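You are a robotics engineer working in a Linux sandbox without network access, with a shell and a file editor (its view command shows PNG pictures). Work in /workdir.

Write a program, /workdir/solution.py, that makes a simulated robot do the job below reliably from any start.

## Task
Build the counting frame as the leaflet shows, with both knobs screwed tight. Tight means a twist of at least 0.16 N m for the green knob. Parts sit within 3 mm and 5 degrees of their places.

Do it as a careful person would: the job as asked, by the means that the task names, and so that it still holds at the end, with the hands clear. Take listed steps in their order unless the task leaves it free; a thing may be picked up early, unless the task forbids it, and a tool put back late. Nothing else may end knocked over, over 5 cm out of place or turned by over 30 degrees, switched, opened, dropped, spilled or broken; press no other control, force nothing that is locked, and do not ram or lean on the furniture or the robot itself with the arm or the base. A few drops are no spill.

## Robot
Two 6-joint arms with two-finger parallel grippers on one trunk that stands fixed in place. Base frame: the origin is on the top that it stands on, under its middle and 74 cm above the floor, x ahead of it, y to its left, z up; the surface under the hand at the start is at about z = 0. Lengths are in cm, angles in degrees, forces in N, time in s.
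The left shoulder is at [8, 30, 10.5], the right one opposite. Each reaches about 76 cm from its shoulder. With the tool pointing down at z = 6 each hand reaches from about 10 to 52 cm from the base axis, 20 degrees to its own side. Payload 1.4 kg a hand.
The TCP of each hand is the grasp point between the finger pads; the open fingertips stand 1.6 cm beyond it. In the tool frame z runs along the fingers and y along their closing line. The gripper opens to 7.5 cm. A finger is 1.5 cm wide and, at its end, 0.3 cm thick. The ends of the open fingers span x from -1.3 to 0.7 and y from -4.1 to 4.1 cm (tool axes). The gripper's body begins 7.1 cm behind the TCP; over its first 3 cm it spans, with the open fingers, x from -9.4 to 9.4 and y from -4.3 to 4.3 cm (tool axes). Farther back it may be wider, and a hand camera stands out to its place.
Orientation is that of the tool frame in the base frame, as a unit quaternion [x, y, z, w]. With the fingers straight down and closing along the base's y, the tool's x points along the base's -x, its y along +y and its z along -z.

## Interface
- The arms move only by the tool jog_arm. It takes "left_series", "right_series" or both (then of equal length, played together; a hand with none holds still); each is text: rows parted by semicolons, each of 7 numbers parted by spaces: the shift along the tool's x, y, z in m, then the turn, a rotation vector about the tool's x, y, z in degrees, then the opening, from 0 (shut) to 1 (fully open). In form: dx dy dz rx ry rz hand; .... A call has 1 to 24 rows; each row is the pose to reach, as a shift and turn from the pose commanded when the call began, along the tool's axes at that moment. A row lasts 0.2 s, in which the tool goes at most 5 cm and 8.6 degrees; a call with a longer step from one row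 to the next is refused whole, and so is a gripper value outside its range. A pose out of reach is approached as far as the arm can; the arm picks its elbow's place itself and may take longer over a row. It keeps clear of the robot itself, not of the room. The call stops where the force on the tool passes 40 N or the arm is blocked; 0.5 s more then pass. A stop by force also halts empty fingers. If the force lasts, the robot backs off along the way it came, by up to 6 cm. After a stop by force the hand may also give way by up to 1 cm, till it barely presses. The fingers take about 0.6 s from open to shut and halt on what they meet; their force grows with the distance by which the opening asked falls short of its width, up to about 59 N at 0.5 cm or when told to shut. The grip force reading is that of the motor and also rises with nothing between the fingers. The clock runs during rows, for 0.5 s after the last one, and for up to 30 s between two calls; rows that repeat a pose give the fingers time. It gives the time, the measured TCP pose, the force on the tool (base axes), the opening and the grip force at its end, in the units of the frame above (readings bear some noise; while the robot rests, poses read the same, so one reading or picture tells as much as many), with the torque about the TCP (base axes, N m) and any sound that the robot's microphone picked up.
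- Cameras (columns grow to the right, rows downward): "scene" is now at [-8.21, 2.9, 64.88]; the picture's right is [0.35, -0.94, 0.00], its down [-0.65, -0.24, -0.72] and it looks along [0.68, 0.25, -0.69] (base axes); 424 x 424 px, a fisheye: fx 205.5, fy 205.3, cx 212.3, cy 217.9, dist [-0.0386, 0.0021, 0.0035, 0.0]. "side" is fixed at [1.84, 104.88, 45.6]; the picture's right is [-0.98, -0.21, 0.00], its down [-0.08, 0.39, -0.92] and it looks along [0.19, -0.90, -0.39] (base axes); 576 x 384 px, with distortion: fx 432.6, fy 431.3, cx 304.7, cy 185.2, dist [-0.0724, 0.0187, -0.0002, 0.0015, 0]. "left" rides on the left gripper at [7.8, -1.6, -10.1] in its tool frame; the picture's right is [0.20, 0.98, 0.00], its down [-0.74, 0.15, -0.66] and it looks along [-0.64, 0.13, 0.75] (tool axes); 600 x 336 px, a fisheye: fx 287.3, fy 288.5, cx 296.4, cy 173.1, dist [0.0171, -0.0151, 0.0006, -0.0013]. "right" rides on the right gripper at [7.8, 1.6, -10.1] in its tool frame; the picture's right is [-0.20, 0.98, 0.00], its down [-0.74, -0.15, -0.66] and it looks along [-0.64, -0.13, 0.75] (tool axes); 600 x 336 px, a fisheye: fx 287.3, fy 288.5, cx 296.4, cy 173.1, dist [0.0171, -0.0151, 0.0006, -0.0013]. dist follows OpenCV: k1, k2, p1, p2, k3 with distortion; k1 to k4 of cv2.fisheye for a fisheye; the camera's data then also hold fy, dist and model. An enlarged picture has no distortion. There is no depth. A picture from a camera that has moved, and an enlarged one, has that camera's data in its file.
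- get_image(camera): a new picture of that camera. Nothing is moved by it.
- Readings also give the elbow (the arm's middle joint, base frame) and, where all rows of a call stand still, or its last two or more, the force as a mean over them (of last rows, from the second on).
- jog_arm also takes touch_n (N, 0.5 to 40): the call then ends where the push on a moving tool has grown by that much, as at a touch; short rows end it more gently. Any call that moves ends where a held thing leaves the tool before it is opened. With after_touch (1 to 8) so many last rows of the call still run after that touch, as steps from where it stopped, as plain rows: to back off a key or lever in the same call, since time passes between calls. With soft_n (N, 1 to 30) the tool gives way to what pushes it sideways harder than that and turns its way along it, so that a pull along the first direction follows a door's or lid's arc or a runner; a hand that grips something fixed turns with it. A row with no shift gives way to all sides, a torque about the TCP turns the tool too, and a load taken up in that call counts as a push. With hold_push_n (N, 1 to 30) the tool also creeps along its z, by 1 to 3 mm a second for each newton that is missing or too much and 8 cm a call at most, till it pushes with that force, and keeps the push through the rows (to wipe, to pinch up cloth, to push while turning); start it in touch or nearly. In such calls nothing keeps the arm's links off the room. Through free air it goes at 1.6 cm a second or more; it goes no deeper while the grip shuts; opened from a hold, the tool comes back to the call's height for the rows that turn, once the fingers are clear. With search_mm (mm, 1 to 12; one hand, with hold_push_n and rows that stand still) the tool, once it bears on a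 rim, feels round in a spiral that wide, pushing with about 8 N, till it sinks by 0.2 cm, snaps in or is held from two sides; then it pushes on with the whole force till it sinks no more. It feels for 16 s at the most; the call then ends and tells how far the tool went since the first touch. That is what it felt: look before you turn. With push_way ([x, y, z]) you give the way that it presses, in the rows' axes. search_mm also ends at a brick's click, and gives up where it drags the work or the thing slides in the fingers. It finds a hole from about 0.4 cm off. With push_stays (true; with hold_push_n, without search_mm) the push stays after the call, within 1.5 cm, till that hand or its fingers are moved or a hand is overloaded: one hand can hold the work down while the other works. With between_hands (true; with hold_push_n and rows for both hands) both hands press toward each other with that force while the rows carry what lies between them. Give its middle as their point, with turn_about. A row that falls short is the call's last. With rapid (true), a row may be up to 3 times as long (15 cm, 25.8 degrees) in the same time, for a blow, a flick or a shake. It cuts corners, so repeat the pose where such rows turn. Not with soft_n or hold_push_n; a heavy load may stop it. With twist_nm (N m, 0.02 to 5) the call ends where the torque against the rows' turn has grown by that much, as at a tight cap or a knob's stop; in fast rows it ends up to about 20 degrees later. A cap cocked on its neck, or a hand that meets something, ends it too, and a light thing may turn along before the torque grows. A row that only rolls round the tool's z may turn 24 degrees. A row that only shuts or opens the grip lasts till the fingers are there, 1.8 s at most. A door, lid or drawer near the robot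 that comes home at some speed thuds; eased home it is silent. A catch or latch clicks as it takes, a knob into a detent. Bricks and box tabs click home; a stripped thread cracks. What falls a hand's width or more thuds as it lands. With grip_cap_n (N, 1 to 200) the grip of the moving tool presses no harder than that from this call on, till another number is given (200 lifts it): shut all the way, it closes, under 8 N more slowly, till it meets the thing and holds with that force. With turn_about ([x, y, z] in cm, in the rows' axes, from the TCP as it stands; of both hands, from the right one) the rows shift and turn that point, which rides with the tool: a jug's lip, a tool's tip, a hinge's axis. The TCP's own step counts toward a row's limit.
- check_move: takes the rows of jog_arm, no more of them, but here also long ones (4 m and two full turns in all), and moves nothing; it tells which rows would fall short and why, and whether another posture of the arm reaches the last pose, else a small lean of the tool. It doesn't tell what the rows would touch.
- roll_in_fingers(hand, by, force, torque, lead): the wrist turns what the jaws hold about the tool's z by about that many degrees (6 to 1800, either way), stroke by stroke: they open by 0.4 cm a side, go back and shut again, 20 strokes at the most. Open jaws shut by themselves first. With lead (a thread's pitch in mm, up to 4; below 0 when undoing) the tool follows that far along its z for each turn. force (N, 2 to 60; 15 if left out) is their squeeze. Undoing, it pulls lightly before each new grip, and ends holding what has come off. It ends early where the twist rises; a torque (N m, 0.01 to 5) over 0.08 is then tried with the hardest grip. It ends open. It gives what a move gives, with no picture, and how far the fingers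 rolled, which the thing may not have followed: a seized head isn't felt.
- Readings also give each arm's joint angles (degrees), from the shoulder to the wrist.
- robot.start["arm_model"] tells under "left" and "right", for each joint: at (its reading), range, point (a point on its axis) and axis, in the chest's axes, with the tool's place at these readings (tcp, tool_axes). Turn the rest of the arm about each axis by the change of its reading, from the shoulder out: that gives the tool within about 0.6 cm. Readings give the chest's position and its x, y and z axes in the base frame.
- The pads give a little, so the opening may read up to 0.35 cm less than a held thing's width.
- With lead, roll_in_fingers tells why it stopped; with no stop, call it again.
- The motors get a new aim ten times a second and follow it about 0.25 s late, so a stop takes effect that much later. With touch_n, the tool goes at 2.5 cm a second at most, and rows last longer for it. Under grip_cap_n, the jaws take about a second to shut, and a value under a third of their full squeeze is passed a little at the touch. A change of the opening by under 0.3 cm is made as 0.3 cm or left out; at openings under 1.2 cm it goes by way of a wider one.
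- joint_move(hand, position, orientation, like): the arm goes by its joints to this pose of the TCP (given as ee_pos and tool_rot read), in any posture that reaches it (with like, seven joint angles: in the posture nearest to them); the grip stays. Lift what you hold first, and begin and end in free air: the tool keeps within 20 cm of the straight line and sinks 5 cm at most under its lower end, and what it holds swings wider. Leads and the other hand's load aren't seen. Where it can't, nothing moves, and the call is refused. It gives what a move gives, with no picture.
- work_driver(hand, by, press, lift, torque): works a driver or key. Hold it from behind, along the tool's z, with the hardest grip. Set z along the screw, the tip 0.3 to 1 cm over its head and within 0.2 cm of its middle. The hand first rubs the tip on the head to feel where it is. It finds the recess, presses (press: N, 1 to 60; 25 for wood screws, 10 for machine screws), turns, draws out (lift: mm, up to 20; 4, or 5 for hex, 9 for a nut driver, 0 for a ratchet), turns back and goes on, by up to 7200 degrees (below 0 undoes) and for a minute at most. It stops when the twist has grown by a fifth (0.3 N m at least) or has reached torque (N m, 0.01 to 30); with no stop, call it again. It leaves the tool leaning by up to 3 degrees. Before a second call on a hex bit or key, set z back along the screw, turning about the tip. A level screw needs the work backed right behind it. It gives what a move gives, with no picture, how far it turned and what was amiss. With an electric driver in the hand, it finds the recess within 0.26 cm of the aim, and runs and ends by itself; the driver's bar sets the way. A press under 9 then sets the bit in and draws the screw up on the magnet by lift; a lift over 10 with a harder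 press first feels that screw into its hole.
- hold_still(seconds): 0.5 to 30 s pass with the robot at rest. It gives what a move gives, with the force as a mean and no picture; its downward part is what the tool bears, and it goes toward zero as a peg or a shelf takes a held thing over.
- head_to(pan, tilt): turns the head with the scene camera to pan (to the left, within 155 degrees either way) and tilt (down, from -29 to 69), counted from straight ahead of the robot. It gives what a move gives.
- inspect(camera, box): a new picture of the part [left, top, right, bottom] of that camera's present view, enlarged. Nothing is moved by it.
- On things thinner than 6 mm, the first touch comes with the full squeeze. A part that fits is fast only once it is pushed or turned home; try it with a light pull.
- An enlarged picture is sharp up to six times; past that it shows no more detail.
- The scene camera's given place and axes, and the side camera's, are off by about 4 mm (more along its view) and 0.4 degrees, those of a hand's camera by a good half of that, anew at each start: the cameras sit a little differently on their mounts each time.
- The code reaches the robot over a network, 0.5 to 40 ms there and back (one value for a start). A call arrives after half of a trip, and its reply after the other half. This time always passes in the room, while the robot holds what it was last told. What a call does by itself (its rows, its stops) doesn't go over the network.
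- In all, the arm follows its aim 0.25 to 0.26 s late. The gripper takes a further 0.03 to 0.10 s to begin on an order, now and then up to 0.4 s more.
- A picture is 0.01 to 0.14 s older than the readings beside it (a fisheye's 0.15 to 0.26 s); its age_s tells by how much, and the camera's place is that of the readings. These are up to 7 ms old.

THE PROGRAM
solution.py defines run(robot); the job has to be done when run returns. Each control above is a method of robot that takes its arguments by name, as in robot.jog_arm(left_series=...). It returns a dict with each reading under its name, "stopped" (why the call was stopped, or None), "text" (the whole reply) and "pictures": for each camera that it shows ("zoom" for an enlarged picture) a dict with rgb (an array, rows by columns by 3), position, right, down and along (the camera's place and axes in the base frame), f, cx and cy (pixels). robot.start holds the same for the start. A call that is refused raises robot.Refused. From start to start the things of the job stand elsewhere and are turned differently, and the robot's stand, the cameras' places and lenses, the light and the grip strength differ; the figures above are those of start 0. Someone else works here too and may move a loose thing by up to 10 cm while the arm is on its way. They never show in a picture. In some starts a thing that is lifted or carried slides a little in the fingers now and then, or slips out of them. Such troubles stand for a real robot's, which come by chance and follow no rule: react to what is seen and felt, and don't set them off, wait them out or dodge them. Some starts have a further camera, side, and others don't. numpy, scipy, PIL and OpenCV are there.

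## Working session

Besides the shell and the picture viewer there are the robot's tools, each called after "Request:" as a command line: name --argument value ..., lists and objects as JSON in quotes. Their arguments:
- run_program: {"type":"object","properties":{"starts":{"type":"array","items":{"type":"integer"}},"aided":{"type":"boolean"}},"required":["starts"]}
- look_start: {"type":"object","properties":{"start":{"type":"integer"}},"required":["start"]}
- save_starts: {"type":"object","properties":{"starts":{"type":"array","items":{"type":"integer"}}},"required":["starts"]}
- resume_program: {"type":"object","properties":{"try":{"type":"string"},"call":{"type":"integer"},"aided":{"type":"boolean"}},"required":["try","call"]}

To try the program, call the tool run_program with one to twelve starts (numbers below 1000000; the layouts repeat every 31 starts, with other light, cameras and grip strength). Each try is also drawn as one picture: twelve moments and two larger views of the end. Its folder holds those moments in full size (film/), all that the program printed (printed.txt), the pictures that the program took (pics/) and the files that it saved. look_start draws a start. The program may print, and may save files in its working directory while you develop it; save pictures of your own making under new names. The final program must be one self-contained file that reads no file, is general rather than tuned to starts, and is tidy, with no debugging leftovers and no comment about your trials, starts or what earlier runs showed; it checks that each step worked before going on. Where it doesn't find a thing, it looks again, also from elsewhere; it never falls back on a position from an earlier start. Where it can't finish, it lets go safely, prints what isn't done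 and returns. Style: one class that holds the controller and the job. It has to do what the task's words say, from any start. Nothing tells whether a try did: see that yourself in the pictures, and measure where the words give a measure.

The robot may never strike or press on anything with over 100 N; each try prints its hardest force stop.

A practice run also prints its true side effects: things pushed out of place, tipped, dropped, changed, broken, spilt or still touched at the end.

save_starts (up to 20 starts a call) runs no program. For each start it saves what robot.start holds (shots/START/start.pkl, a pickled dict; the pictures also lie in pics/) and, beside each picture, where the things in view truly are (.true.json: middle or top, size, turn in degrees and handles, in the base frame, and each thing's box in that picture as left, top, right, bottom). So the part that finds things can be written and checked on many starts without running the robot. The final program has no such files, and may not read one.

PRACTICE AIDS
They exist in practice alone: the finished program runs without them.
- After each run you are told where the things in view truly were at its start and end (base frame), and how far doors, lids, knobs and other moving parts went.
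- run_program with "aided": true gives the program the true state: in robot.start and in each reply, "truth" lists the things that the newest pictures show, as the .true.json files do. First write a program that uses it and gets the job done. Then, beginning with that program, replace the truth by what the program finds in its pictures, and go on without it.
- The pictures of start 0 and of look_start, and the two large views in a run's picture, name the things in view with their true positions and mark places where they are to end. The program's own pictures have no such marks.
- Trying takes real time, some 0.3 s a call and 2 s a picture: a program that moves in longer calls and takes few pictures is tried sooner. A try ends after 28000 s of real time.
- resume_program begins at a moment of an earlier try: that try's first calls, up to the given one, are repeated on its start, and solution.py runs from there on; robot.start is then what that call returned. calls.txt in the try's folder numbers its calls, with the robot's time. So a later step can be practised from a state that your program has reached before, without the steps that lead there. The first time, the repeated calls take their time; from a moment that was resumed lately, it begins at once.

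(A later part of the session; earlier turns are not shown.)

```bash
cd /workdir && cat src/e_plan.py src/f_handle.py
```

```text
    # ---- Planning ------------------------------------------------------------------------

    def arm_balls(self, hand, angles, opening=None, load=None):
        """Balls (x, y, z, radius) that cover the arm and the hand, the latter with its load (kind, pose in hand)."""
        arm = self.arms[hand]
        links = self.chain(hand, np.reshape(angles, (-1, 6)))
        joints = self.joint_axes(hand, links)[1]
        limbs = []
        for first, second, count, radius in ((0, 0, 1, 3.5), (1, 1, 1, 5.8), (1, 2, 8, 3.8), (2, 3, 8, 3.6), (3, 4, 3, 3.8)):
            part = np.linspace(0, 1, count)[:, None]
            centres = joints[:, first, None] * (1 - part) + joints[:, second, None] * part
            limbs.append(np.dstack([centres, np.full(centres.shape[:2], radius)]))
        half = (self.width(hand) if opening is None else opening) / 2
        lens = self.things[hand + ' eye']['pose']
        camera = carry(lens, [0, 0, -1.1])
        balls = [(*camera, 1.9)] + [(-4.4, 0, z, 3.3) for z in (-12, -15, -18)]
        balls += [(*(camera + part * ([-2, 0, -15] - camera)), 1.0) for part in np.linspace(0.2, 0.7, 6)]
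        balls += [(x, y, -8.6, 1.6) for x in (-7.8, -4.4, -1.0) for y in (-3.2, 0, 3.2)]
        for side in (-1, 1):
            balls += [(x, side * (half + r), z, r) for x, z, r in (
                (0.25, 1.4, 0.2), (-0.45, 1.4, 0.2), (0.3, 0.4, 0.25), (-1.2, 0.4, 0.25), (0.35, -0.8, 0.35),
                (-0.9, -0.8, 0.35), (-2.1, -0.8, 0.35), (0.2, -2.3, 0.6), (-1.5, -2.3, 0.6), (-3.1, -2.3, 0.6),
                (0, -4.2, 1.0), (-2.1, -4.2, 1.0), (-4.2, -4.2, 1.0), (-0.2, -6.3, 1.3), (-3, -6.3, 1.3),
                (-5.8, -6.3, 1.3), (-8.4, -6.9, 1.2))]
        if load is not None:
            kind, grip = load
            if kind == 'rod':
                balls += [(*carry(grip, [0, 0, z]), 0.5) for z in np.linspace(0.5, ROD_LENGTH - 0.5, 13)]
            elif kind == 'rail':
                balls += [(*carry(grip, [x, y, 0.85]), 0.9) for x in np.linspace(-11, 11, 15) for y in (-0.8, 0.8)]
            else:
                balls.append((*grip[:3, 3], 1.45))
        balls = np.array(balls)
        centres = carry(links[:, 5] @ arm['tool'], balls[:, :3])
        return np.hstack(limbs), np.dstack([centres, np.broadcast_to(balls[:, 3], centres.shape[:2])])

    def load(self, hand):
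        thing = self.things.get(self.arms[hand]['held'])
        return thing and (thing['kind'], thing['pose'])

    @staticmethod
    def distance(frame, part, points):
        """How far points lie outside the box round a solid."""
        beyond = np.abs(carry(inverse(frame), points) - part['middle']) - part['half']
        return np.linalg.norm(np.maximum(beyond, 0), axis=-1) + np.minimum(beyond.max(-1), 0)

    def clearance(self, hand, angles, opening=None, load=None, ignore=(), alone=False):
        """For each posture, the least gap to the table, the things on it and the robot itself."""
        def gap(first, second):
            distance = np.linalg.norm(first[:, :, None, :3] - second[:, None, :, :3], axis=3)
            return (distance - first[:, :, None, 3] - second[:, None, :, 3]).min((1, 2))

        limbs, tool = self.arm_balls(hand, angles, opening, load)
        balls = np.hstack([limbs[:, 3:], tool])
        bulk = np.hstack([limbs[:, 3:], tool[:, :BODY_BALLS], tool[:, BODY_BALLS::3]])
        gaps = [gap(bulk, MAST[None]) - 1, gap(tool, limbs[:, 1:9]) - 0.4]
        if 'table' not in ignore:
            gaps.append((balls[..., 2] - balls[..., 3]).min(1))
        other = HANDS[hand == 'left']
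        other_limbs, other_tool = self.arm_balls(other, self.true_angles(other), load=self.load(other))
        gaps.append(gap(bulk, other_limbs[:, :2] if alone else np.hstack([other_limbs, other_tool[:, ::2]])) - 1)
        for name, frame, part in self.placed_solids():
            if name not in ignore and self.things[name]['parent'] not in HANDS:
                gaps.append((self.distance(frame, part, balls[..., :3]) - balls[..., 3]).min(1))
        return np.min(gaps, axis=0)

    def subdivide(self, hand, corners, step):
        """Postures along straight joint moves, so that no part of the hand goes much over a step between two."""
        path = []
        for first, second in zip(corners, corners[1:]):
            ends = self.tool_pose(hand, np.linspace(first, second, 5))
            shift = np.linalg.norm(np.diff(ends[:, :3, 3], axis=0), axis=1).sum()
            angle = np.linalg.norm(turn_vector(ends[1:, :3, :3] @ ends[:-1, :3, :3].transpose(0, 2, 1)), axis=1).sum()
            count = int(max(shift, angle / 2.2, np.abs(second - first).max() / 3) / step) + 1
            path.append(np.linspace(first, second, count + 1)[1:])
        return np.vstack(path)

    def route(self, hand, goal):
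        """Corners of a clear way, in joint space, from here to a posture."""
        arm, load, start = self.arms[hand], self.load(hand), self.true_angles(hand)
        ends = np.array([start, goal])
        needs = np.minimum(self.clearance(hand, ends, load=load) - 0.15, 1.5)
        end_points = self.tool_pose(hand, ends)[:, :3, 3]

        def clear(first, second):
            for step in (5.0, 1.2):
                path = self.subdivide(hand, [first, second], step)
                away = np.linalg.norm(self.tool_pose(hand, path)[:, None, :3, 3] - end_points, axis=2)
                need = np.minimum((needs + 0.15 * np.maximum(away - 1, 0)).min(1), 1.5)
                if np.any(self.clearance(hand, path, load=load) < need):
                    return False
            return True

        if clear(start, goal):
            return [start, goal]
        # Otherwise the hand rises at both ends, and further corners are drawn at random.
        nodes, lifts = [start, goal], (3, 6, 10, 14, 18)
        for end, frame in zip(ends, self.tool_pose(hand, ends)):
            raised = pose(frame[:3, 3] + np.outer(lifts, UP), frame[:3, :3])
            nodes += list(np.clip(self.solve(hand, raised, end)[0], arm['low'] + arm['bias'], arm['high'] + arm['bias']))
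        nodes, known = np.array(nodes), {}
        for attempt in range(8):
            if attempt:
                part = self.random.random((25, 1))
                extra = start + part * (goal - start) + [0, -12, -12, -5, 0, 0]
                extra += self.random.normal(size=(25, 6)) * (8 + 3 * attempt) * [1, 1, 1, 1, 0.5, 0.7]
                nodes = np.vstack([nodes, np.clip(extra, arm['low'] + arm['bias'], arm['high'] + arm['bias'])])
            usable = np.append([True, True], self.clearance(hand, nodes[2:], load=load) > max(needs.min(), 0.3))
            lengths = np.linalg.norm((nodes[:, None] - nodes) * [1, 1, 1, 0.7, 0.5, 0.3], axis=2) + 5
            lengths[~usable] = lengths[:, ~usable] = np.inf
            for _ in range(60):
                for (first, second), free in known.items():
                    if not free:
                        lengths[first, second] = lengths[second, first] = np.inf
                before = shortest_path(lengths, indices=1, return_predecessors=True)[1]
                if before[0] < 0:
                    break
                order = [0]
                while order[-1] != 1:
                    order.append(before[order[-1]])
                for leg in zip(order, order[1:]):
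                    if leg not in known:
                        known[leg] = clear(*nodes[list(leg)])
                    if not known[leg]:
                        break
                else:
                    return list(nodes[order])
        raise RuntimeError(f'no clear way for the {hand} hand')

    def travel(self, hand, goal):
        """Takes the hand, clear of everything, to a tool pose or a posture."""
        if np.ndim(goal) == 2:
            angles, margins = self.solve(hand, goal)
            if margins[0] < -2.5:
                raise RuntimeError(f'the {hand} hand cannot reach {goal[:3, 3].round(1)}')
            goal = angles[0]
        self.follow(hand, self.subdivide(hand, self.route(hand, goal), 2.0 if self.arms[hand]['held'] else 2.8), ease=True)

    # ---- Choosing grips ------------------------------------------------------------------

    def rate(self, hand, poses, opening, ignore):
        """The cost of each row of tool poses, by reach, room and ease. Infinite where it cannot be done."""
        shoulder = self.arms[hand]['points'][0]
        offset = poses[:, 0, :3, 3] - shoulder
        roll = (heading(poses[:, 0, :3, 1]) - 90 - heading(offset) + 180) % 360 - 180
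        costs = np.where((np.abs(roll) < 125) & (np.linalg.norm(offset, axis=1) < 70), (roll / 70) ** 2, np.inf)
        margins, gaps = np.full(len(poses), 99.0), np.full(len(poses), 99.0)
        for column in range(poses.shape[1]):
            open_ = np.flatnonzero(np.isfinite(costs))
            if not len(open_):
                return costs
            angles, margin = self.solve(hand, poses[open_, column])
            margins[open_] = np.minimum(margins[open_], margin)
            gaps[open_] = np.minimum(gaps[open_], self.clearance(hand, angles, opening, None, ignore, alone=True))
            costs[(margins < 0) | (gaps < 0.1)] = np.inf
        return costs + 2 * np.exp(-np.maximum(margins, 0) / 4) + 4 * np.exp(-np.maximum(gaps, 0) / 0.5)

    def holds(self, hand, kind, frame, grips, name=None):
        """For each grip, the best tool pose that holds a part at a pose and lifts it from there, and its cost."""
        tools = frame @ upright([0, 0, 0], np.array(HANDLING[kind]['spins'], float)) @ grips[:, None]
        rows = np.stack([tools, pose(LIFT * UP) @ tools, tools @ pose([0, 0, -3])], 2)
        costs = self.rate(hand, rows.reshape(-1, 3, 4, 4), HANDLING[kind]['opening'], (name, 'table', 'tray'))
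        costs = costs.reshape(tools.shape[:2])
        return tools[np.arange(len(tools)), costs.argmin(1)], costs.min(1)

    def options(self, kind, frame, name=None):
        """The tool poses and the costs of holding a part at a pose, by hand and grip."""
        tools, costs = zip(*(self.holds(hand, kind, frame, HANDLING[kind]['grips'], name) for hand in HANDS))
        return np.array(tools), np.array(costs)

    @staticmethod
    def cheapest(kind, costs):
        """The hand and the grip that cost least, as an index, and that cost. Upright and central grips are liked."""
        grips = HANDLING[kind]['grips']
        tilts = np.degrees(np.arccos(-grips[:, 2, 2]))
        costs = costs + ((tilts - 14) / 25) ** 2 + 0.2 * np.abs(carry(grips, SEAT)[:, 0])
        index = np.unravel_index(costs.argmin(), costs.shape)
        return index, costs[index]

    def arc(self, hand, point, grip, name=None):
        """The longest clockwise run of azimuths through which a hand can turn a knob at a point."""
        azimuths = heading(point - self.arms[hand]['points'][0]) + np.arange(108, -109, -6)
        tools = upright(point, azimuths) @ grip
        rows = np.stack([tools, pose(1.8 * UP) @ tools], 1)
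        free = np.flatnonzero(np.isfinite(self.rate(hand, rows, HANDLING['knob']['opening'], (name,))))
        return azimuths[max(np.split(free, np.flatnonzero(np.diff(free) > 1) + 1), key=len)]

    def arc_costs(self, point, name=None):
        """The costs of turning a knob at a point, by hand and grip."""
        sizes = np.array([[len(self.arc(hand, point, grip, name)) if grip[2, 2] > -0.95 and grip[0, 2] > 0 else 0
                           for grip in HANDLING['knob']['grips']] for hand in HANDS])
        return np.where(sizes > 10, (20 / np.maximum(sizes, 1)) ** 2 - 0.5, np.inf)

    def room(self, name, frames):
        """How far a thing's footprint would be from all else on the table, at each of some poses."""
        part = SHAPES[self.things[name]['kind']][0]
        spans = [np.linspace(-half, half, int(half) + 2) for half in part['half'][:2]]
        points = carry(frames, lattice(*spans, [0])) * [1, 1, 0] + 0.2 * UP
        return np.min([self.distance(frame, solid_, points).min(1) for other, frame, solid_ in self.placed_solids()
                       if other != name and self.things[other]['parent'] is None], axis=0)

    def free_spots(self, name):
        """Poses on the bare table for a part, those handiest for both arms first."""
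        kind = self.things[name]['kind']
        places = lattice(np.arange(12, 46, 3), np.arange(-39, 40, 3), [-SHAPES[kind][0]['points'][:, 2].min()])
        yaws = np.arange(0.0, 180, 20) if kind == 'rail' else np.zeros(1)
        spots = upright(np.repeat(places, len(yaws), 0), np.tile(yaws, len(places)))
        radii = np.array([np.linalg.norm(spots[:, :2, 3] - self.arms[hand]['points'][0, :2], axis=1) for hand in HANDS])
        gaps = self.room(name, spots)
        order = np.argsort(np.hypot(*(radii - 30)) - 2 * np.minimum(gaps, 5) + 4 * self.random.random(len(spots)))
        return spots[order[gaps[order] > 1.5]]

    # ---- Handling ------------------------------------------------------------------------

    def park(self, hand):
        posture = WAITING if self.arms[hand]['held'] else PARKED
        if np.abs(self.true_angles(hand) - posture).max() > 10:
            self.travel(hand, posture)

    def look(self, hand, points=None):
        """Updates the filter from a hand's camera and then, enlarged round some points, from it and the head's."""
        self.track(self.picture(hand))
        if points is not None:
            self.track(self.picture(hand, points))
            self.track(self.head_view(points))

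    def poise(self, hand, aim, height, spots, within):
        """Lines the hand up at a height over a tool pose, so that the shoulder alone will lower it there.

        The pose is asked of aim after each look; spots are the points of the tool's frame that must be in line.
        Returns the shoulder's angle at that pose and the TCP's way for a degree of it.
        """
        for looks in range(5):
            posture = self.line(hand, aim(), 5)[-1]
            points = carry(self.where(hand), spots)
            lever = np.linalg.norm(self.levers(hand, self.where(hand)[:3, 3])[1])
            raised = posture - SHOULDER * height / lever
            if looks == 4 or looks and self.astray(hand, posture, points) < 1.5 * within:
                return posture[1], lever
            if not looks or np.abs(raised - self.true_angles(hand)).max() > 0.8:
                self.follow(hand, self.subdivide(hand, [self.true_angles(hand), raised], 0.8))
            self.settle(hand, posture, carry(self.where(hand), spots), within)
            self.look(hand, (carry(aim(), spots)[:, None] + [[3, 3, 3], [-3, -3, -3]]).reshape(-1, 3))

    def true_up(self, hand, goal, within):
        """Brings the fingers, which have come close to a tool pose, to within some distance of it."""
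        posture, seat = self.line(hand, goal, 5)[-1], [carry(goal, SEAT)]
        if self.astray(hand, posture, seat) > within:
            self.settle(hand, posture, seat, 0.7 * within)
        if abs(posture[1] - self.true_angles(hand)[1]) * np.linalg.norm(self.levers(hand, seat[0])[1]) > within:
            self.nod(hand, posture[1])

    def approach(self, hand, name, tool):
        """Sets the open fingers round a thing, with the tool at a pose that follows the thing's estimate."""
        kind = self.things[name]['kind']
        self.park(HANDS[hand == 'left'])
        self.arms[hand]['opening'] = HANDLING[kind]['opening']
        spot = carry(inverse(self.where(name)) @ tool, SEAT)
        mark = 'base' if self.things[name]['parent'] == 'base' else name

        def aim(back):
            return pose(carry(self.where(name), spot), tool[:3, :3]) @ pose(-SEAT - back * UP)

        self.travel(hand, aim(4.5))
        self.watch(hand, mark)
        self.glide(hand, aim(2))
        self.watch(hand, mark)
        self.glide(hand, aim(0), 0.6)
        self.true_up(hand, aim(0), 0.18)

    def shut(self, hand, name):
        width = HANDLING[self.things[name]['kind']]['width']
        self.set_opening(hand, 0)
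        if abs(self.width(hand) - width) > 0.15 + 0.1 * width:
            raise RuntimeError(f'the {hand} hand has not got hold of the {name}')

    def take(self, hand, name, tool):
        """Grips a part with the tool at a pose, and lifts it."""
        self.approach(hand, name, tool)
        self.look(hand)
        self.shut(hand, name)
        self.arms[hand].update(held=name, origin=self.where(name))
        self.attach(name, hand)
        # The fingers centre what they shut on.
        seat = self.where(hand) @ pose(SEAT)
        spot = carry(inverse(self.where(name)), seat[:3, 3]) * UP
        self.loosen(name, [0.05, 0.5, 0.1, 2, 1, 2], seat)
        offsets = {'rod': ([0, 0, 0], [0, 0, -10]), 'rail': ([-10, 0, 0], [10, 0, 0], [0, 0, -5])}
        for offset in offsets.get(self.things[name]['kind'], ([0, 0, 0],)):
            self.pin(name, spot + offset, hand, [0, 0, 0], [FREE, 0.05 + 0.01 * np.linalg.norm(offset), FREE])
        self.glide(hand, pose(LIFT * UP) @ self.where(hand), 0.6)
        self.watch(hand, name)

    def tool_for(self, hand, goal, plan):
        """The tool pose that gives the held part a pose; the part may turn about its z to suit the planned tool pose."""
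        kind, local = self.load(hand)
        spin = heading(plan[:3, 1]) - heading((goal @ inverse(local))[:3, 1])
        return goal @ upright([0, 0, 0], 180 * round(spin / 180) if kind == 'rail' else spin) @ inverse(local)

    def best_put(self, hand, goal):
        """The best tool pose for giving the held part a pose, or None."""
        kind, local = self.load(hand)
        tools, costs = self.holds(hand, kind, goal, inverse(local)[None])
        return tools[0] if np.isfinite(costs[0]) else None

    def release(self, hand):
        name = self.arms[hand]['held']
        self.attach(name, None)
        self.arms[hand].update(held=None, engaged=False)
        self.set_opening(hand, HANDLING[self.things[name]['kind']]['opening'])

    def back_off(self, hand):
        self.glide(hand, self.where(hand) @ pose([0, 0, -3]))

    def set_down(self, hand, spots):
        """Stands the held part on the first of some spots that the hand can reach."""
        name = self.arms[hand]['held']
        for spot in spots[:60]:
            plan = self.best_put(hand, spot)
            if plan is not None:
                break
        else:
            raise RuntimeError(f'there is no place to set the {name} down')
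        self.travel(hand, pose(LIFT * UP) @ plan)
        self.watch(hand, name)
        self.glide(hand, self.tool_for(hand, pose(-0.1 * UP) @ spot, plan), 0.4)
        self.release(hand)
        frame = self.where(name)
        self.put(name, self.things[name]['kind'], upright([*frame[:2, 3], spot[2, 3]], heading(frame[:3, 0])),
                 [0.3, 0.3, 0.03, 0, 0, 1])
        self.back_off(hand)
        self.look(hand)

    def put_back(self, hand):
        """Stands the held part where it was taken from, or else on the bare table."""
        self.set_down(hand, [self.arms[hand]['origin'], *self.free_spots(self.arms[hand]['held'])])

    def fetch(self, names, put_costs):
        """Gets one of some like parts into a hand with a grip that suits its place. Returns that hand.

        The costs at the place are given by hand and grip. If no hand can do it all, the part goes by way of the table.
        """
        if not names:
            raise RuntimeError('a part is missing')
        for hand, arm in self.arms.items():
            if arm['held'] in names:
                return hand
        kind = self.things[names[0]]['kind']
        put_costs = put_costs + self.setbacks * self.random.random(put_costs.shape)     # to try other grips
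        takes = [self.options(kind, self.where(name), name) for name in names]
        choices = [self.cheapest(kind, costs + put_costs) for _, costs in takes]
        i = np.argmin([cost for _, cost in choices])
        index, cost = choices[i]
        if np.isfinite(cost):
            self.take(HANDS[index[0]], names[i], takes[i][0][index])
            return HANDS[index[0]]
        i = np.argmin([costs.min() for _, costs in takes])
        if kind != 'rod' and np.isfinite(put_costs.min() + takes[i][1].min()):
            for spot in self.free_spots(names[i])[:60]:
                between = self.options(kind, spot, names[i])[1]
                index, cost = self.cheapest(kind, takes[i][1] + between)
                if np.isfinite(cost) and self.cheapest(kind, between + put_costs)[1] < put_costs.min() + 3:
                    self.take(HANDS[index[0]], names[i], takes[i][0][index])
                    self.set_down(HANDS[index[0]], [spot])
                    return self.fetch([names[i]], put_costs)
        raise RuntimeError(f'no hand can bring the {names[i]} to its place')

    def enter(self, hand, goal, plan, spots, press):
        """Sets the held part onto or into its mate, which it first touches at the pose that goal gives.

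        From there press takes over, with what poise has returned, and tells whether the part has gone in.
        """
        name = self.arms[hand]['held']
        if plan is None:
            raise RuntimeError(f'the {hand} hand cannot bring the {name} to its place')
        offset = np.zeros(3)

        def aim():
            return pose(offset) @ self.tool_for(hand, goal(), plan)

        self.park(HANDS[hand == 'left'])
        self.travel(hand, pose(1.8 * UP) @ aim())
        self.watch(hand, name, 'base')
        # The hand's camera judges distance least well, so further tries lie nearer to it and farther from it.
        ahead = unit((self.where(hand + ' eye') - self.where(hand))[:3, 3] * [1, 1, 0])
        aside = np.cross(UP, ahead)
        for offset in (0 * ahead, 0 * ahead, 0.22 * ahead, -0.22 * ahead, 0.22 * aside, -0.22 * aside):
            lowering = self.poise(hand, aim, 0.9, carry(self.things[name]['pose'], spots), 0.06)
            self.arms[hand]['engaged'] = True
            if press(*lowering):
                return
            self.glide(hand, pose((aim()[2, 3] + 1.2 - self.where(hand)[2, 3]) * UP) @ self.where(hand), 0.4)
            self.arms[hand]['engaged'] = False
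            self.watch(hand, name, 'base')
        raise RuntimeError(f'the {name} does not go in')

    def slide_in(self, hand, goal, depth, spots):
        """Enters the held part at the pose that goal gives, and lowers it from there by a depth."""
        name, plan = self.arms[hand]['held'], self.best_put(hand, pose(-depth * UP) @ goal())

        def press(angle, lever):
            if self.nod(hand, angle + 1.0 / lever) > 0.6:
                return False
            self.glide(hand, self.tool_for(hand, pose(-(depth + 0.2) * UP) @ goal(), plan), 0.3)
            self.look(hand)
            return self.where(name)[2, 3] < goal()[2, 3] - depth + 0.45

        self.enter(hand, goal, plan, spots, press)
```

```bash
cd /workdir && cat src/g_survey.py src/h_job.py
```

```text
    # ---- Finding the things --------------------------------------------------------------

    def chart(self, views):
        """Pieces views from one place together into a plan of the table's plane, with a map for each paint."""
        camera = self.where(views[0]['eye'] + ' eye')
        xs, ys = np.meshgrid(np.arange(-12, 80, CHART_STEP), np.arange(-78, 86, CHART_STEP))
        points = np.dstack([xs, ys, np.zeros_like(xs)])
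        ahead = unit(points - camera[:3, 3]) @ camera[:3, 2] > 0.45
        paints = {pattern['paint']: np.zeros(xs.shape, np.float32) for pattern in PATTERNS.values()}
        for view in sorted(views, key=lambda view: view['focal'][0]):
            pixels = self.project(view, camera, points)
            seen = ahead & np.all((pixels > 1) & (pixels < view['size'] - 2), axis=2)
            for paint, image in paints.items():
                image[seen] = self.sample(self.paint_map(view, paint), pixels)[seen]
        return dict(eye=camera[:3, 3], corner=points[0, 0, :2], paints=paints, screened=np.zeros(xs.shape, np.float32))

    @staticmethod
    def on_chart(chart, points):
        """The pixels of a chart at which points appear."""
        eye = chart['eye']
        scale = eye[2] / np.maximum(eye[2] - points[:, 2:], 1)
        return (eye[:2] + scale * (points[:, :2] - eye[:2]) - chart['corner']) / CHART_STEP

    def blank_out(self, chart, name):
        """Marks what a thing covers on a chart as neither here nor there.

        Things may reach up in front of the leaflet, so it only rules out the places that it screens.
        """
        for part in SHAPES[self.things[name]['kind']]:
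            grown = part['middle'] + (part['points'] - part['middle']) * (1 + 0.3 / part['half'])
            hull = cv2.convexHull(self.on_chart(chart, carry(self.where(name), grown)).round().astype(np.int32))
            covered = cv2.fillConvexPoly(np.zeros(chart['paints']['wood'].shape, np.uint8), hull, 1) > 0
            if name == 'leaflet':
                chart['screened'][covered] = 1
            else:
                for image in chart['paints'].values():
                    image[covered] = np.minimum(image[covered], 0.2)

    def match(self, chart, pattern):
        """The pose on the table at which a pattern fits a chart best, and how well it fits, up to 1."""
        corner, step, size = np.array([-4.0, -60.0, 0]), 0.4, (160, 325)

        def total(image, points, weights):
            origins = self.on_chart(chart, points)
            scales = self.on_chart(chart, points + [step, 0, 0])[:, 0] - origins[:, 0]
            return sum(weight * cv2.warpAffine(image, np.array([[k, 0, u], [0, k, v]]), size,
                                               flags=cv2.INTER_LINEAR | cv2.WARP_INVERSE_MAP)
                       for weight, k, (u, v) in zip(np.float32(weights), scales, origins))

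        best, screened = (-1.0, None), total(chart['screened'], corner[None] + UP, [1])
        for yaw in pattern['yaws']:
            points = carry(upright(corner, yaw), pattern['points'])
            score = total(chart['paints'][pattern['paint']], points, pattern['weights']) - screened
            _, _, _, cell = cv2.minMaxLoc(cv2.GaussianBlur(score, (0, 0), 0.7))
            if score[cell[::-1]] > best[0]:
                best = (float(score[cell[::-1]]), upright(corner + step * np.append(cell, 0), yaw) @ pattern['rest'])
        return best

    def wanting(self):
        """The kinds of which some have not been found."""
        return [kind for kind, count in STOCK.items() if len(self.named(kind)) < count or kind in self.adrift]

    def find_one(self, chart, kind):
        """Enters a thing of a kind in the filter, if a chart shows one. Returns the names entered."""
        fit, frame = self.match(chart, PATTERNS[kind])
        if fit < PATTERNS[kind]['least']:
            return []
        name = self.spare_name(kind)
        self.put(name, kind, frame, PATTERNS[kind]['spread'])
        return [name]

    def find_base(self, chart):
        """Tries the base where it last stood and where a chart shows its like. Returns the names entered."""
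        matches = [self.match(chart, PATTERNS[kind]) for kind in ['base'] + ['frame'] * len(self.fitted('rail'))]
        frames = [frame for fit, frame in matches if fit > PATTERNS['base']['least']]
        if 'base' in self.things:
            last = self.where('base')
            frames = [last] + [frame @ upright([0, 0, 0], 180 * (frame[:3, 0] @ last[:3, 0] < 0)) for frame in frames]
        before, best, seen = self.snapshot(), (0.35, None), []
        for frame in frames:
            if any(np.abs(frame - other).max() < 1.5 for other in seen):
                continue
            self.put('base', 'base', frame, PATTERNS['base']['spread'])
            view = self.picture('scene', self.corners('base'))
            support = self.track(view)
            seen.append(self.where('base'))
            if self.belief(*support.get('base', (0, 0))) > best[0]:
                best = (self.belief(*support['base']), (view, support, self.snapshot()))
            self.restore(before)
        if best[1] is None:
            return []
        view, support, after = best[1]
        self.restore(after)
        self.adrift.discard('base')
        self.read_base(view, support)
        return ['base'] + self.fitted()

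    def find_things(self, views):
        """Enters in the filter those of the wanting things that some views from one place show."""
        chart = self.chart(views)
        for name, thing in self.things.items():
            if thing['kind'] in STOCK and not {name, thing['parent']} & self.adrift:
                self.blank_out(chart, name)
        for kind in STOCK:
            while kind in self.wanting():
                found = self.find_base(chart) if kind == 'base' else self.find_one(chart, kind)
                if not found:
                    break
                for name in found:
                    self.blank_out(chart, name)
        for view in views:
            self.track(view)

    def survey(self):
        """With the arms out of the way, finds anew all that stands on the table; with a part in hand, just the base."""
        for hand in HANDS:
            self.park(hand)
        for name in self.named(*HANDLING):
            if name != 'base' and self.things[name]['parent'] is None and not self.carrying():
                del self.things[name]
        self.adrift = {'base'} & set(self.things)
        self.turn_head([35, 5, 0])
        tiles = [lattice([x - 15, x + 15], [y - 21, y + 21], [0]) for x in (17, 43) for y in (-35, 5, 45)]
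        self.find_things([self.picture('scene')] + [self.picture('scene', tile) for tile in tiles])
        self.place_stands()
        for swing, hand in product((0, -40, 35), [hand for hand in HANDS if not self.arms[hand]['held']]):
            if set(self.wanting()) <= {'leaflet'}:
                break
            self.travel(hand, np.array([swing, 0, 62, 84, 90, 0.0]))
            self.look(hand)
            self.find_things([self.picture(hand)])
            self.place_stands()
            self.park(hand)
        if 'base' in self.wanting():
            raise RuntimeError('the base was not found')

    def place_stands(self):
        """Puts the rods' holder and the beads' tray under their parts, unless they stand there already."""
        for stand, kinds in (('holder', ['rod']), ('tray', COLOURS)):
            points = np.array([self.where(name)[:3, 3] for name in self.named(*kinds) if not self.things[name]['parent']])
            if stand not in self.things and len(points) > 0.8 * sum(STOCK[kind] for kind in kinds):
                middle, sides, yaw = cv2.minAreaRect(points[:, :2].astype(np.float32))
                self.things[stand] = dict(kind=stand, parent=None, pose=upright([*middle, 0], yaw + 90 * (sides[0] < sides[1])))

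    def read_base(self, view, support):
        """Finds out from a tracked view which parts are on the base, and which way round it stands."""
        for name in self.fitted():
            if self.belief(*support.get(name, (0, 0))) < 0.18:
                del self.things[name]
        if not self.fitted():
            self.read_digits(view)
        for kind, x, z in self.vacant():
            if kind not in self.wanting():
                break
            name = self.spare_name(kind)
            self.put_on_base(name, kind, x, z)
            if not self.shows(view, name):
                del self.things[name]
                break
        for kind, x, _ in self.vacant():
            if kind == 'knob':
                self.turned[x] = 0
                self.tight.discard(x)

    def read_digits(self, view):
        """Turns the base's frame so that the digits are on its -y side."""
        camera, solids, inks = self.where('scene eye'), self.placed_solids(), []
        for side in (-1, 1):
            patches = [lattice(x + np.linspace(-0.6, 0.6, 9), side * np.linspace(2.1, 3.3, 9), [PLATE_TOP + 0.1]) for _, _, x in ROWS]
            points = carry(self.where('base'), np.vstack(patches))
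            points = points[~self.hidden(camera[:3, 3], points + 0.2 * UP, solids, -1)]
            levels = self.sample(view['level'], self.project(view, camera, points)[None])
            inks.append(np.percentile(levels, 75) - np.percentile(levels, 8))
        if inks[1] > inks[0]:
            half_turn = upright([0, 0, 0], 180)
            self.things['base']['pose'] = self.things['base']['pose'] @ half_turn
            signs = np.ones(len(self.cov))
            signs[self.slots['base']] = [-1, -1, 1, -1, -1, 1]
            self.cov = self.cov * np.outer(signs, signs)

    # ---- The steps -----------------------------------------------------------------------

    def on_base(self, x, z):
        return self.where('base') @ pose([x, 0, z])

    def seat(self, hand, x, z):
        """Lets go of the held part, which is now on the base. Returns its name."""
        name = self.arms[hand]['held']
        self.release(hand)
        self.put_on_base(name, self.things[name]['kind'], x, z)
        self.loosen('base', CREEP)
        return name

    def leave(self, hand, name):
        """Backs off from a part and makes sure that it is in its place."""
        self.back_off(hand)
        if not self.shows(self.picture(hand), name) and not self.shows(self.head_view(self.corners('base')), name):
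            raise RuntimeError(f'the {name} is not seen in its place')

    def share_rods(self, holes):
        """The least cost of taking the loose rods to some holes, and the rod that then goes to the first."""
        takes = {rod: self.options('rod', self.where(rod), rod)[1] for rod in self.loose('rod')}
        puts = [self.options('rod', self.on_base(x, HOLE_FLOOR))[1] for x in holes]
        return min((np.mean([min(self.cheapest('rod', takes[rod] + put)[1], 99) for rod, put in zip(order, puts)]), order[0])
                   for order in permutations(takes))

    def empty_holes(self):
        return [x for kind, x, _ in self.vacant() if kind == 'rod']

    def fit_rod(self, _, x, z):
        rods = self.loose('rod')
        if rods and not self.carrying():
            rods = [self.share_rods(self.empty_holes())[1]]
        hand = self.fetch(rods, self.options('rod', self.on_base(x, z))[1])
        self.slide_in(hand, lambda: self.on_base(x, PLATE_TOP), PLATE_TOP - z, [[0, 0, 0]])
        self.leave(hand, self.seat(hand, x, z))

    def thread_bead(self, colour, x, z):
        rod = self.fitted('rod', x=x)[0]

        def on_top():
            return pose(carry(self.where(rod), [0, 0, ROD_LENGTH + BEAD_HEIGHT / 2]))

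        hand = self.fetch(self.loose(colour), self.options(colour, pose(-THREADED * UP) @ on_top())[1])
        self.slide_in(hand, on_top, THREADED, [[0, 0, -BEAD_HEIGHT / 2]])
        self.loosen(rod, HANDLING['rod']['play'])
        self.leave(hand, self.seat(hand, x, z))

    def fit_rail(self, _, x, z):
        hand = self.fetch(self.loose('rail'), self.options('rail', self.on_base(x, z))[1])
        self.slide_in(hand, lambda: self.on_base(x, STUD_TOP), STUD_TOP - z, [[-POST_X, 0, 0], [POST_X, 0, 0]])
        self.leave(hand, self.seat(hand, x, z))

    def swing(self, hand, point, grip, azimuths, **options):
        """Turns the hand about the vertical through a point."""
        self.follow(hand, self.solve(hand, upright(point, azimuths) @ grip)[0], **options)

    def start_knob(self, _, x, z):
        hand = self.fetch(self.loose('knob'), self.arc_costs(self.on_base(x, KNOB_SEATED)[:3, 3]))
        name = self.arms[hand]['held']
        grip = inverse(self.things[name]['pose'])
        grip = upright([0, 0, 0], 90 - heading(grip[:3, 1])) @ grip
        azimuths = self.arc(hand, self.on_base(x, z)[:3, 3], grip)

        def touching():
            return self.on_base(x, STUD_TOP + KNOB_HEIGHT / 2)

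        def screw_on(angle, lever):
            self.nod(hand, angle + 0.4 / lever)
            point = touching()[:3, 3]
            self.swing(hand, point - 0.5 * UP, grip, azimuths[3:], push=3)
            self.watch(hand, name, 'base')
            if self.where(name)[2, 3] < point[2] - 0.28:
                return True
            self.swing(hand, point + 0.5 * UP, grip, np.append(azimuths[-1], azimuths[::-1]))      # and farther back
            return False

        plan = upright(touching()[:3, 3], azimuths[2]) @ grip if len(azimuths) > 8 else None
        self.enter(hand, touching, plan, [[0, 0, -KNOB_HEIGHT / 2]], screw_on)
        point = self.where(name)[:3, 3]
        self.swing(hand, point, grip, azimuths[-1:])
        self.seat(hand, x, point[2])
        self.turned[x] = azimuths[2] - azimuths[-1]
        self.swing(hand, point, grip, azimuths[:len(azimuths) // 2:-1])
        self.leave(hand, name)

    def wind(self, hand, x, grip, azimuths, idle):
        """Turns the gripped knob through one stroke, or till it is tight. Returns the azimuth at which it has ended.

        The hand bears down, so that the table holds the base. Near the seat it goes in steps and reads the twist
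        after each, against the readings in idle, to which it adds.
        """
        name = self.fitted('knob', x=x)[0]
        point, azimuth = self.where(name)[:3, 3], azimuths[0]
        while x not in self.tight and azimuth > azimuths[-1] + 5:
            free = THREAD_ANGLE - 70 - self.turned[x]
            angle = min(azimuth - azimuths[-1], 9 if idle[-1] > np.median(idle) + 0.08 else max(free, 18))
            part = azimuth - np.linspace(0, angle, int(angle / 6.5) + 2)[1:]
            try:
                self.swing(hand, point, grip, part, **(dict(push=6, twist_nm=0.4) if angle > 25 else dict(push=10)))
            except RuntimeError:
                self.turned[x] = max(self.turned[x], THREAD_ANGLE - 70)     # it may have met its seat
                raise
            azimuth, self.turned[x] = part[-1], self.turned[x] + angle
            idle.append(self.reading[hand + '_torque'][2])
            if idle[-1] > np.median(idle) + TIGHT and idle[-2] > np.median(idle) + TIGHT / 2:
                self.tight.add(x)
        self.swing(hand, point, grip, [azimuth])
        self.set_opening(hand, HANDLING['knob']['opening'])
        sunk = THREAD_PITCH * (azimuths[0] - azimuth) / 360
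        self.things[name]['pose'] = pose([x, 0, max(self.things[name]['pose'][2, 3] - sunk, KNOB_SEATED)])
        self.loosen(name, [0, 0, 0.02, 0, 0, 0])
        return azimuth

    def tighten(self, x):
        name = self.fitted('knob', x=x)[0]

        def centre():
            return self.where(name)[:3, 3]

        def swing_to(goal):
            self.swing(hand, centre(), grip, np.linspace(azimuth, goal, int(abs(goal - azimuth) / 7.5) + 2)[1:], ease=True)
            self.watch(hand, 'base')

        (side, choice), cost = self.cheapest('knob', 5 * self.arc_costs(centre(), name))
        if not np.isfinite(cost):
            raise RuntimeError(f'no hand can turn the {name}')
        hand, grip = HANDS[side], HANDLING['knob']['grips'][choice]
        azimuths = self.arc(hand, centre(), grip, name)
        azimuth, idle = np.median(azimuths), [0.12] * 3
        self.approach(hand, name, upright(centre(), azimuth) @ grip)
        while x not in self.tight and self.turned[x] < 1.6 * THREAD_ANGLE:
            azimuths = self.arc(hand, centre(), grip, name)
            if len(azimuths) < 7:
                raise RuntimeError(f'the {hand} hand has no room to turn the {name}')
            swing_to(azimuths[0])
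            self.true_up(hand, upright(centre(), azimuths[0]) @ grip, 0.3)
            self.shut(hand, name)
            azimuth = self.wind(hand, x, grip, azimuths, idle)
        swing_to(np.median(azimuths))
        self.back_off(hand)
        if x not in self.tight:
            raise RuntimeError(f'the {name} does not get tight')

    # ---- The job -------------------------------------------------------------------------

    def steps_left(self):
        """What is still to be done, in order: a description, a method and its arguments for each step."""
        methods = dict(rod=self.fit_rod, rail=self.fit_rail, knob=self.start_knob)
        return ([(f'a {kind} bead' if kind in COLOURS else f'a {kind}', methods.get(kind, self.thread_bead), kind, x, z)
                 for kind, x, z in self.vacant()]
                + [('tightening a knob', self.tighten, x) for x in self.turned if x not in self.tight])

    def toil(self):
        """The cost of the hardest fitting still to come, with the base where it stands."""
        def costs():
            for x in (-POST_X, POST_X):
                yield self.cheapest('knob', self.arc_costs(self.on_base(x, KNOB_SEATED)[:3, 3]))[1]
            yield self.cheapest('rail', self.options('rail', self.on_base(0, POST_TOP))[1])[1]
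            for colour, count, x in ROWS:
                if len(self.fitted(colour)) < count:
                    yield self.cheapest(colour, self.options(colour, self.on_base(x, HOLE_FLOOR + ROD_LENGTH - 0.4))[1])[1]
            if self.empty_holes() and self.loose('rod'):
                yield self.share_rods(self.empty_holes())[0]

        worst = 0
        for cost in costs():
            worst = max(worst, cost)
            if worst > 20:
                break
        return worst

    def shift_base(self):
        """Slides the base by one of its posts to a nearby place at which the arms can do the work, if they cannot here."""
        here, start = self.toil(), self.where('base')
        if here < 4:
            return
        moves = lattice(range(-12, 13, 2), range(-12, 13, 2), range(-45, 46, 15))
        parts, grips = np.linspace(0, 1, 9)[:, None], HANDLING['base']['grips']
        best, tried = (here, None), 0
        for dx, dy, yaw in moves[np.argsort(np.linalg.norm(moves * [1, 1, 0.2], axis=1))]:
            frames = pose(start[:3, 3] + parts * [dx, dy, 0], turn(parts * yaw * UP) @ start[:3, :3])
            gaps = self.room('base', frames)
            if gaps[-1] < 1.5 or gaps.min() < min(gaps[0], 1.2) - 0.2:
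                continue
            self.things['base']['pose'] = frames[-1]
            toil = self.toil()
            self.things['base']['pose'] = start
            if toil < best[0]:
                rows = np.concatenate([frames[::2] @ grips[:, None], start @ grips[:, None] @ pose([0, 0, -4.5])], 1)
                costs = np.array([self.rate(hand, rows, HANDLING['base']['opening'], ('base',)) for hand in HANDS])
                if np.isfinite(costs.min()):
                    best = (toil, (frames, *np.unravel_index(costs.argmin(), costs.shape)))
            tried += 1
            if best[0] < 2.3 + tried / 100 or tried > 200:
                break
        if best[1] is None:
            return
        frames, side, choice = best[1]
        hand = HANDS[side]
        self.approach(hand, 'base', start @ grips[choice])
        self.shut(hand, 'base')
        tools = frames @ inverse(start) @ self.where(hand)
        self.follow(hand, self.subdivide(hand, list(self.solve(hand, tools, self.true_angles(hand))[0]), 0.8))
        self.put('base', 'base', frames[-1] @ inverse(start) @ self.where('base'), [0.5, 0.5, 0, 0, 0, 3])
        self.set_opening(hand, HANDLING['base']['opening'])
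        self.back_off(hand)
        self.survey()

    def rise(self, hand):
        """Lifts a hand straight up from among the things, leaning it outward as far as the wrist needs."""
        frame = self.where(hand)
        outward = np.cross(unit((frame[:3, 3] - self.arms[hand]['points'][0]) * [1, 1, 0]), UP)
        for height, tilt in ((18, 10), (24, 24)):
            self.glide(hand, pose([*frame[:2, 3], height], turn(tilt * outward) @ frame[:3, :3]), 1.5)

    def withdraw(self, hand):
        """Gets a hand clear of what it was working on. It keeps a part that it carries, unless that is on the base."""
        arm = self.arms[hand]
        if np.abs(self.true_angles(hand) - PARKED).max() < 10:
            return
        if arm['engaged']:
            self.release(hand)
        if not arm['held'] and arm['opening'] < 1:
            self.set_opening(hand, min(self.width(hand) + 2, FULL_OPENING))
        for goal in (pose(LIFT * UP) @ self.where(hand), self.where(hand) @ pose([0, 0, -3]))[::1 if arm['held'] else -1]:
            if self.solve(hand, goal, self.true_angles(hand))[1][0] > -2:
                self.glide(hand, goal)
                return

    def take_stock(self):
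        """Draws the hands back and looks at everything anew. After a second setback, a held part is put back first."""
        for hand, arm in self.arms.items():
            self.withdraw(hand)
            if self.setbacks > 1 and arm['held'] and self.load(hand)[0] != 'rod':
                self.put_back(hand)
        self.survey()
        if not self.fitted('rail') and not self.carrying():
            self.shift_base()

    def attempt(self, action, *arguments):
        """Does something and tells whether it has worked."""
        try:
            action(*arguments)
            return True
        except (RuntimeError, self.robot.Refused) as trouble:
            print(f'Setback: {trouble}.')
            return False

    def work(self):
        """Takes the steps in turn. It takes stock at first, after each setback and at the end."""
        surveyed = False
        for _ in range(60):
            if self.setbacks > 5:
                return
            if not surveyed:
                worked = surveyed = self.attempt(self.take_stock)
                if worked and not self.steps_left():
                    return
            else:
                worked = self.attempt(*self.steps_left()[0][1:])
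                surveyed = worked and bool(self.steps_left())
                if worked:
                    self.setbacks = 0
            self.setbacks += not worked

    def build(self):
        for hand in HANDS:
            self.track(self.picture(hand), [hand + ' finger+', hand + ' finger-'])
            self.attempt(self.rise, hand)
        self.work()
        self.finish()

    def finish(self):
        """Lets go of what is still held, takes the hands away and tells how the job stands."""
        for hand, arm in self.arms.items():
            self.attempt(self.withdraw, hand)
            if arm['held']:
                self.attempt(self.put_back, hand)
            self.attempt(self.park, hand)
        left = [description for description, *_ in self.steps_left()]
        print('Not done: ' + ', '.join(left) + '.' if left else 'The counting frame is built.')
```

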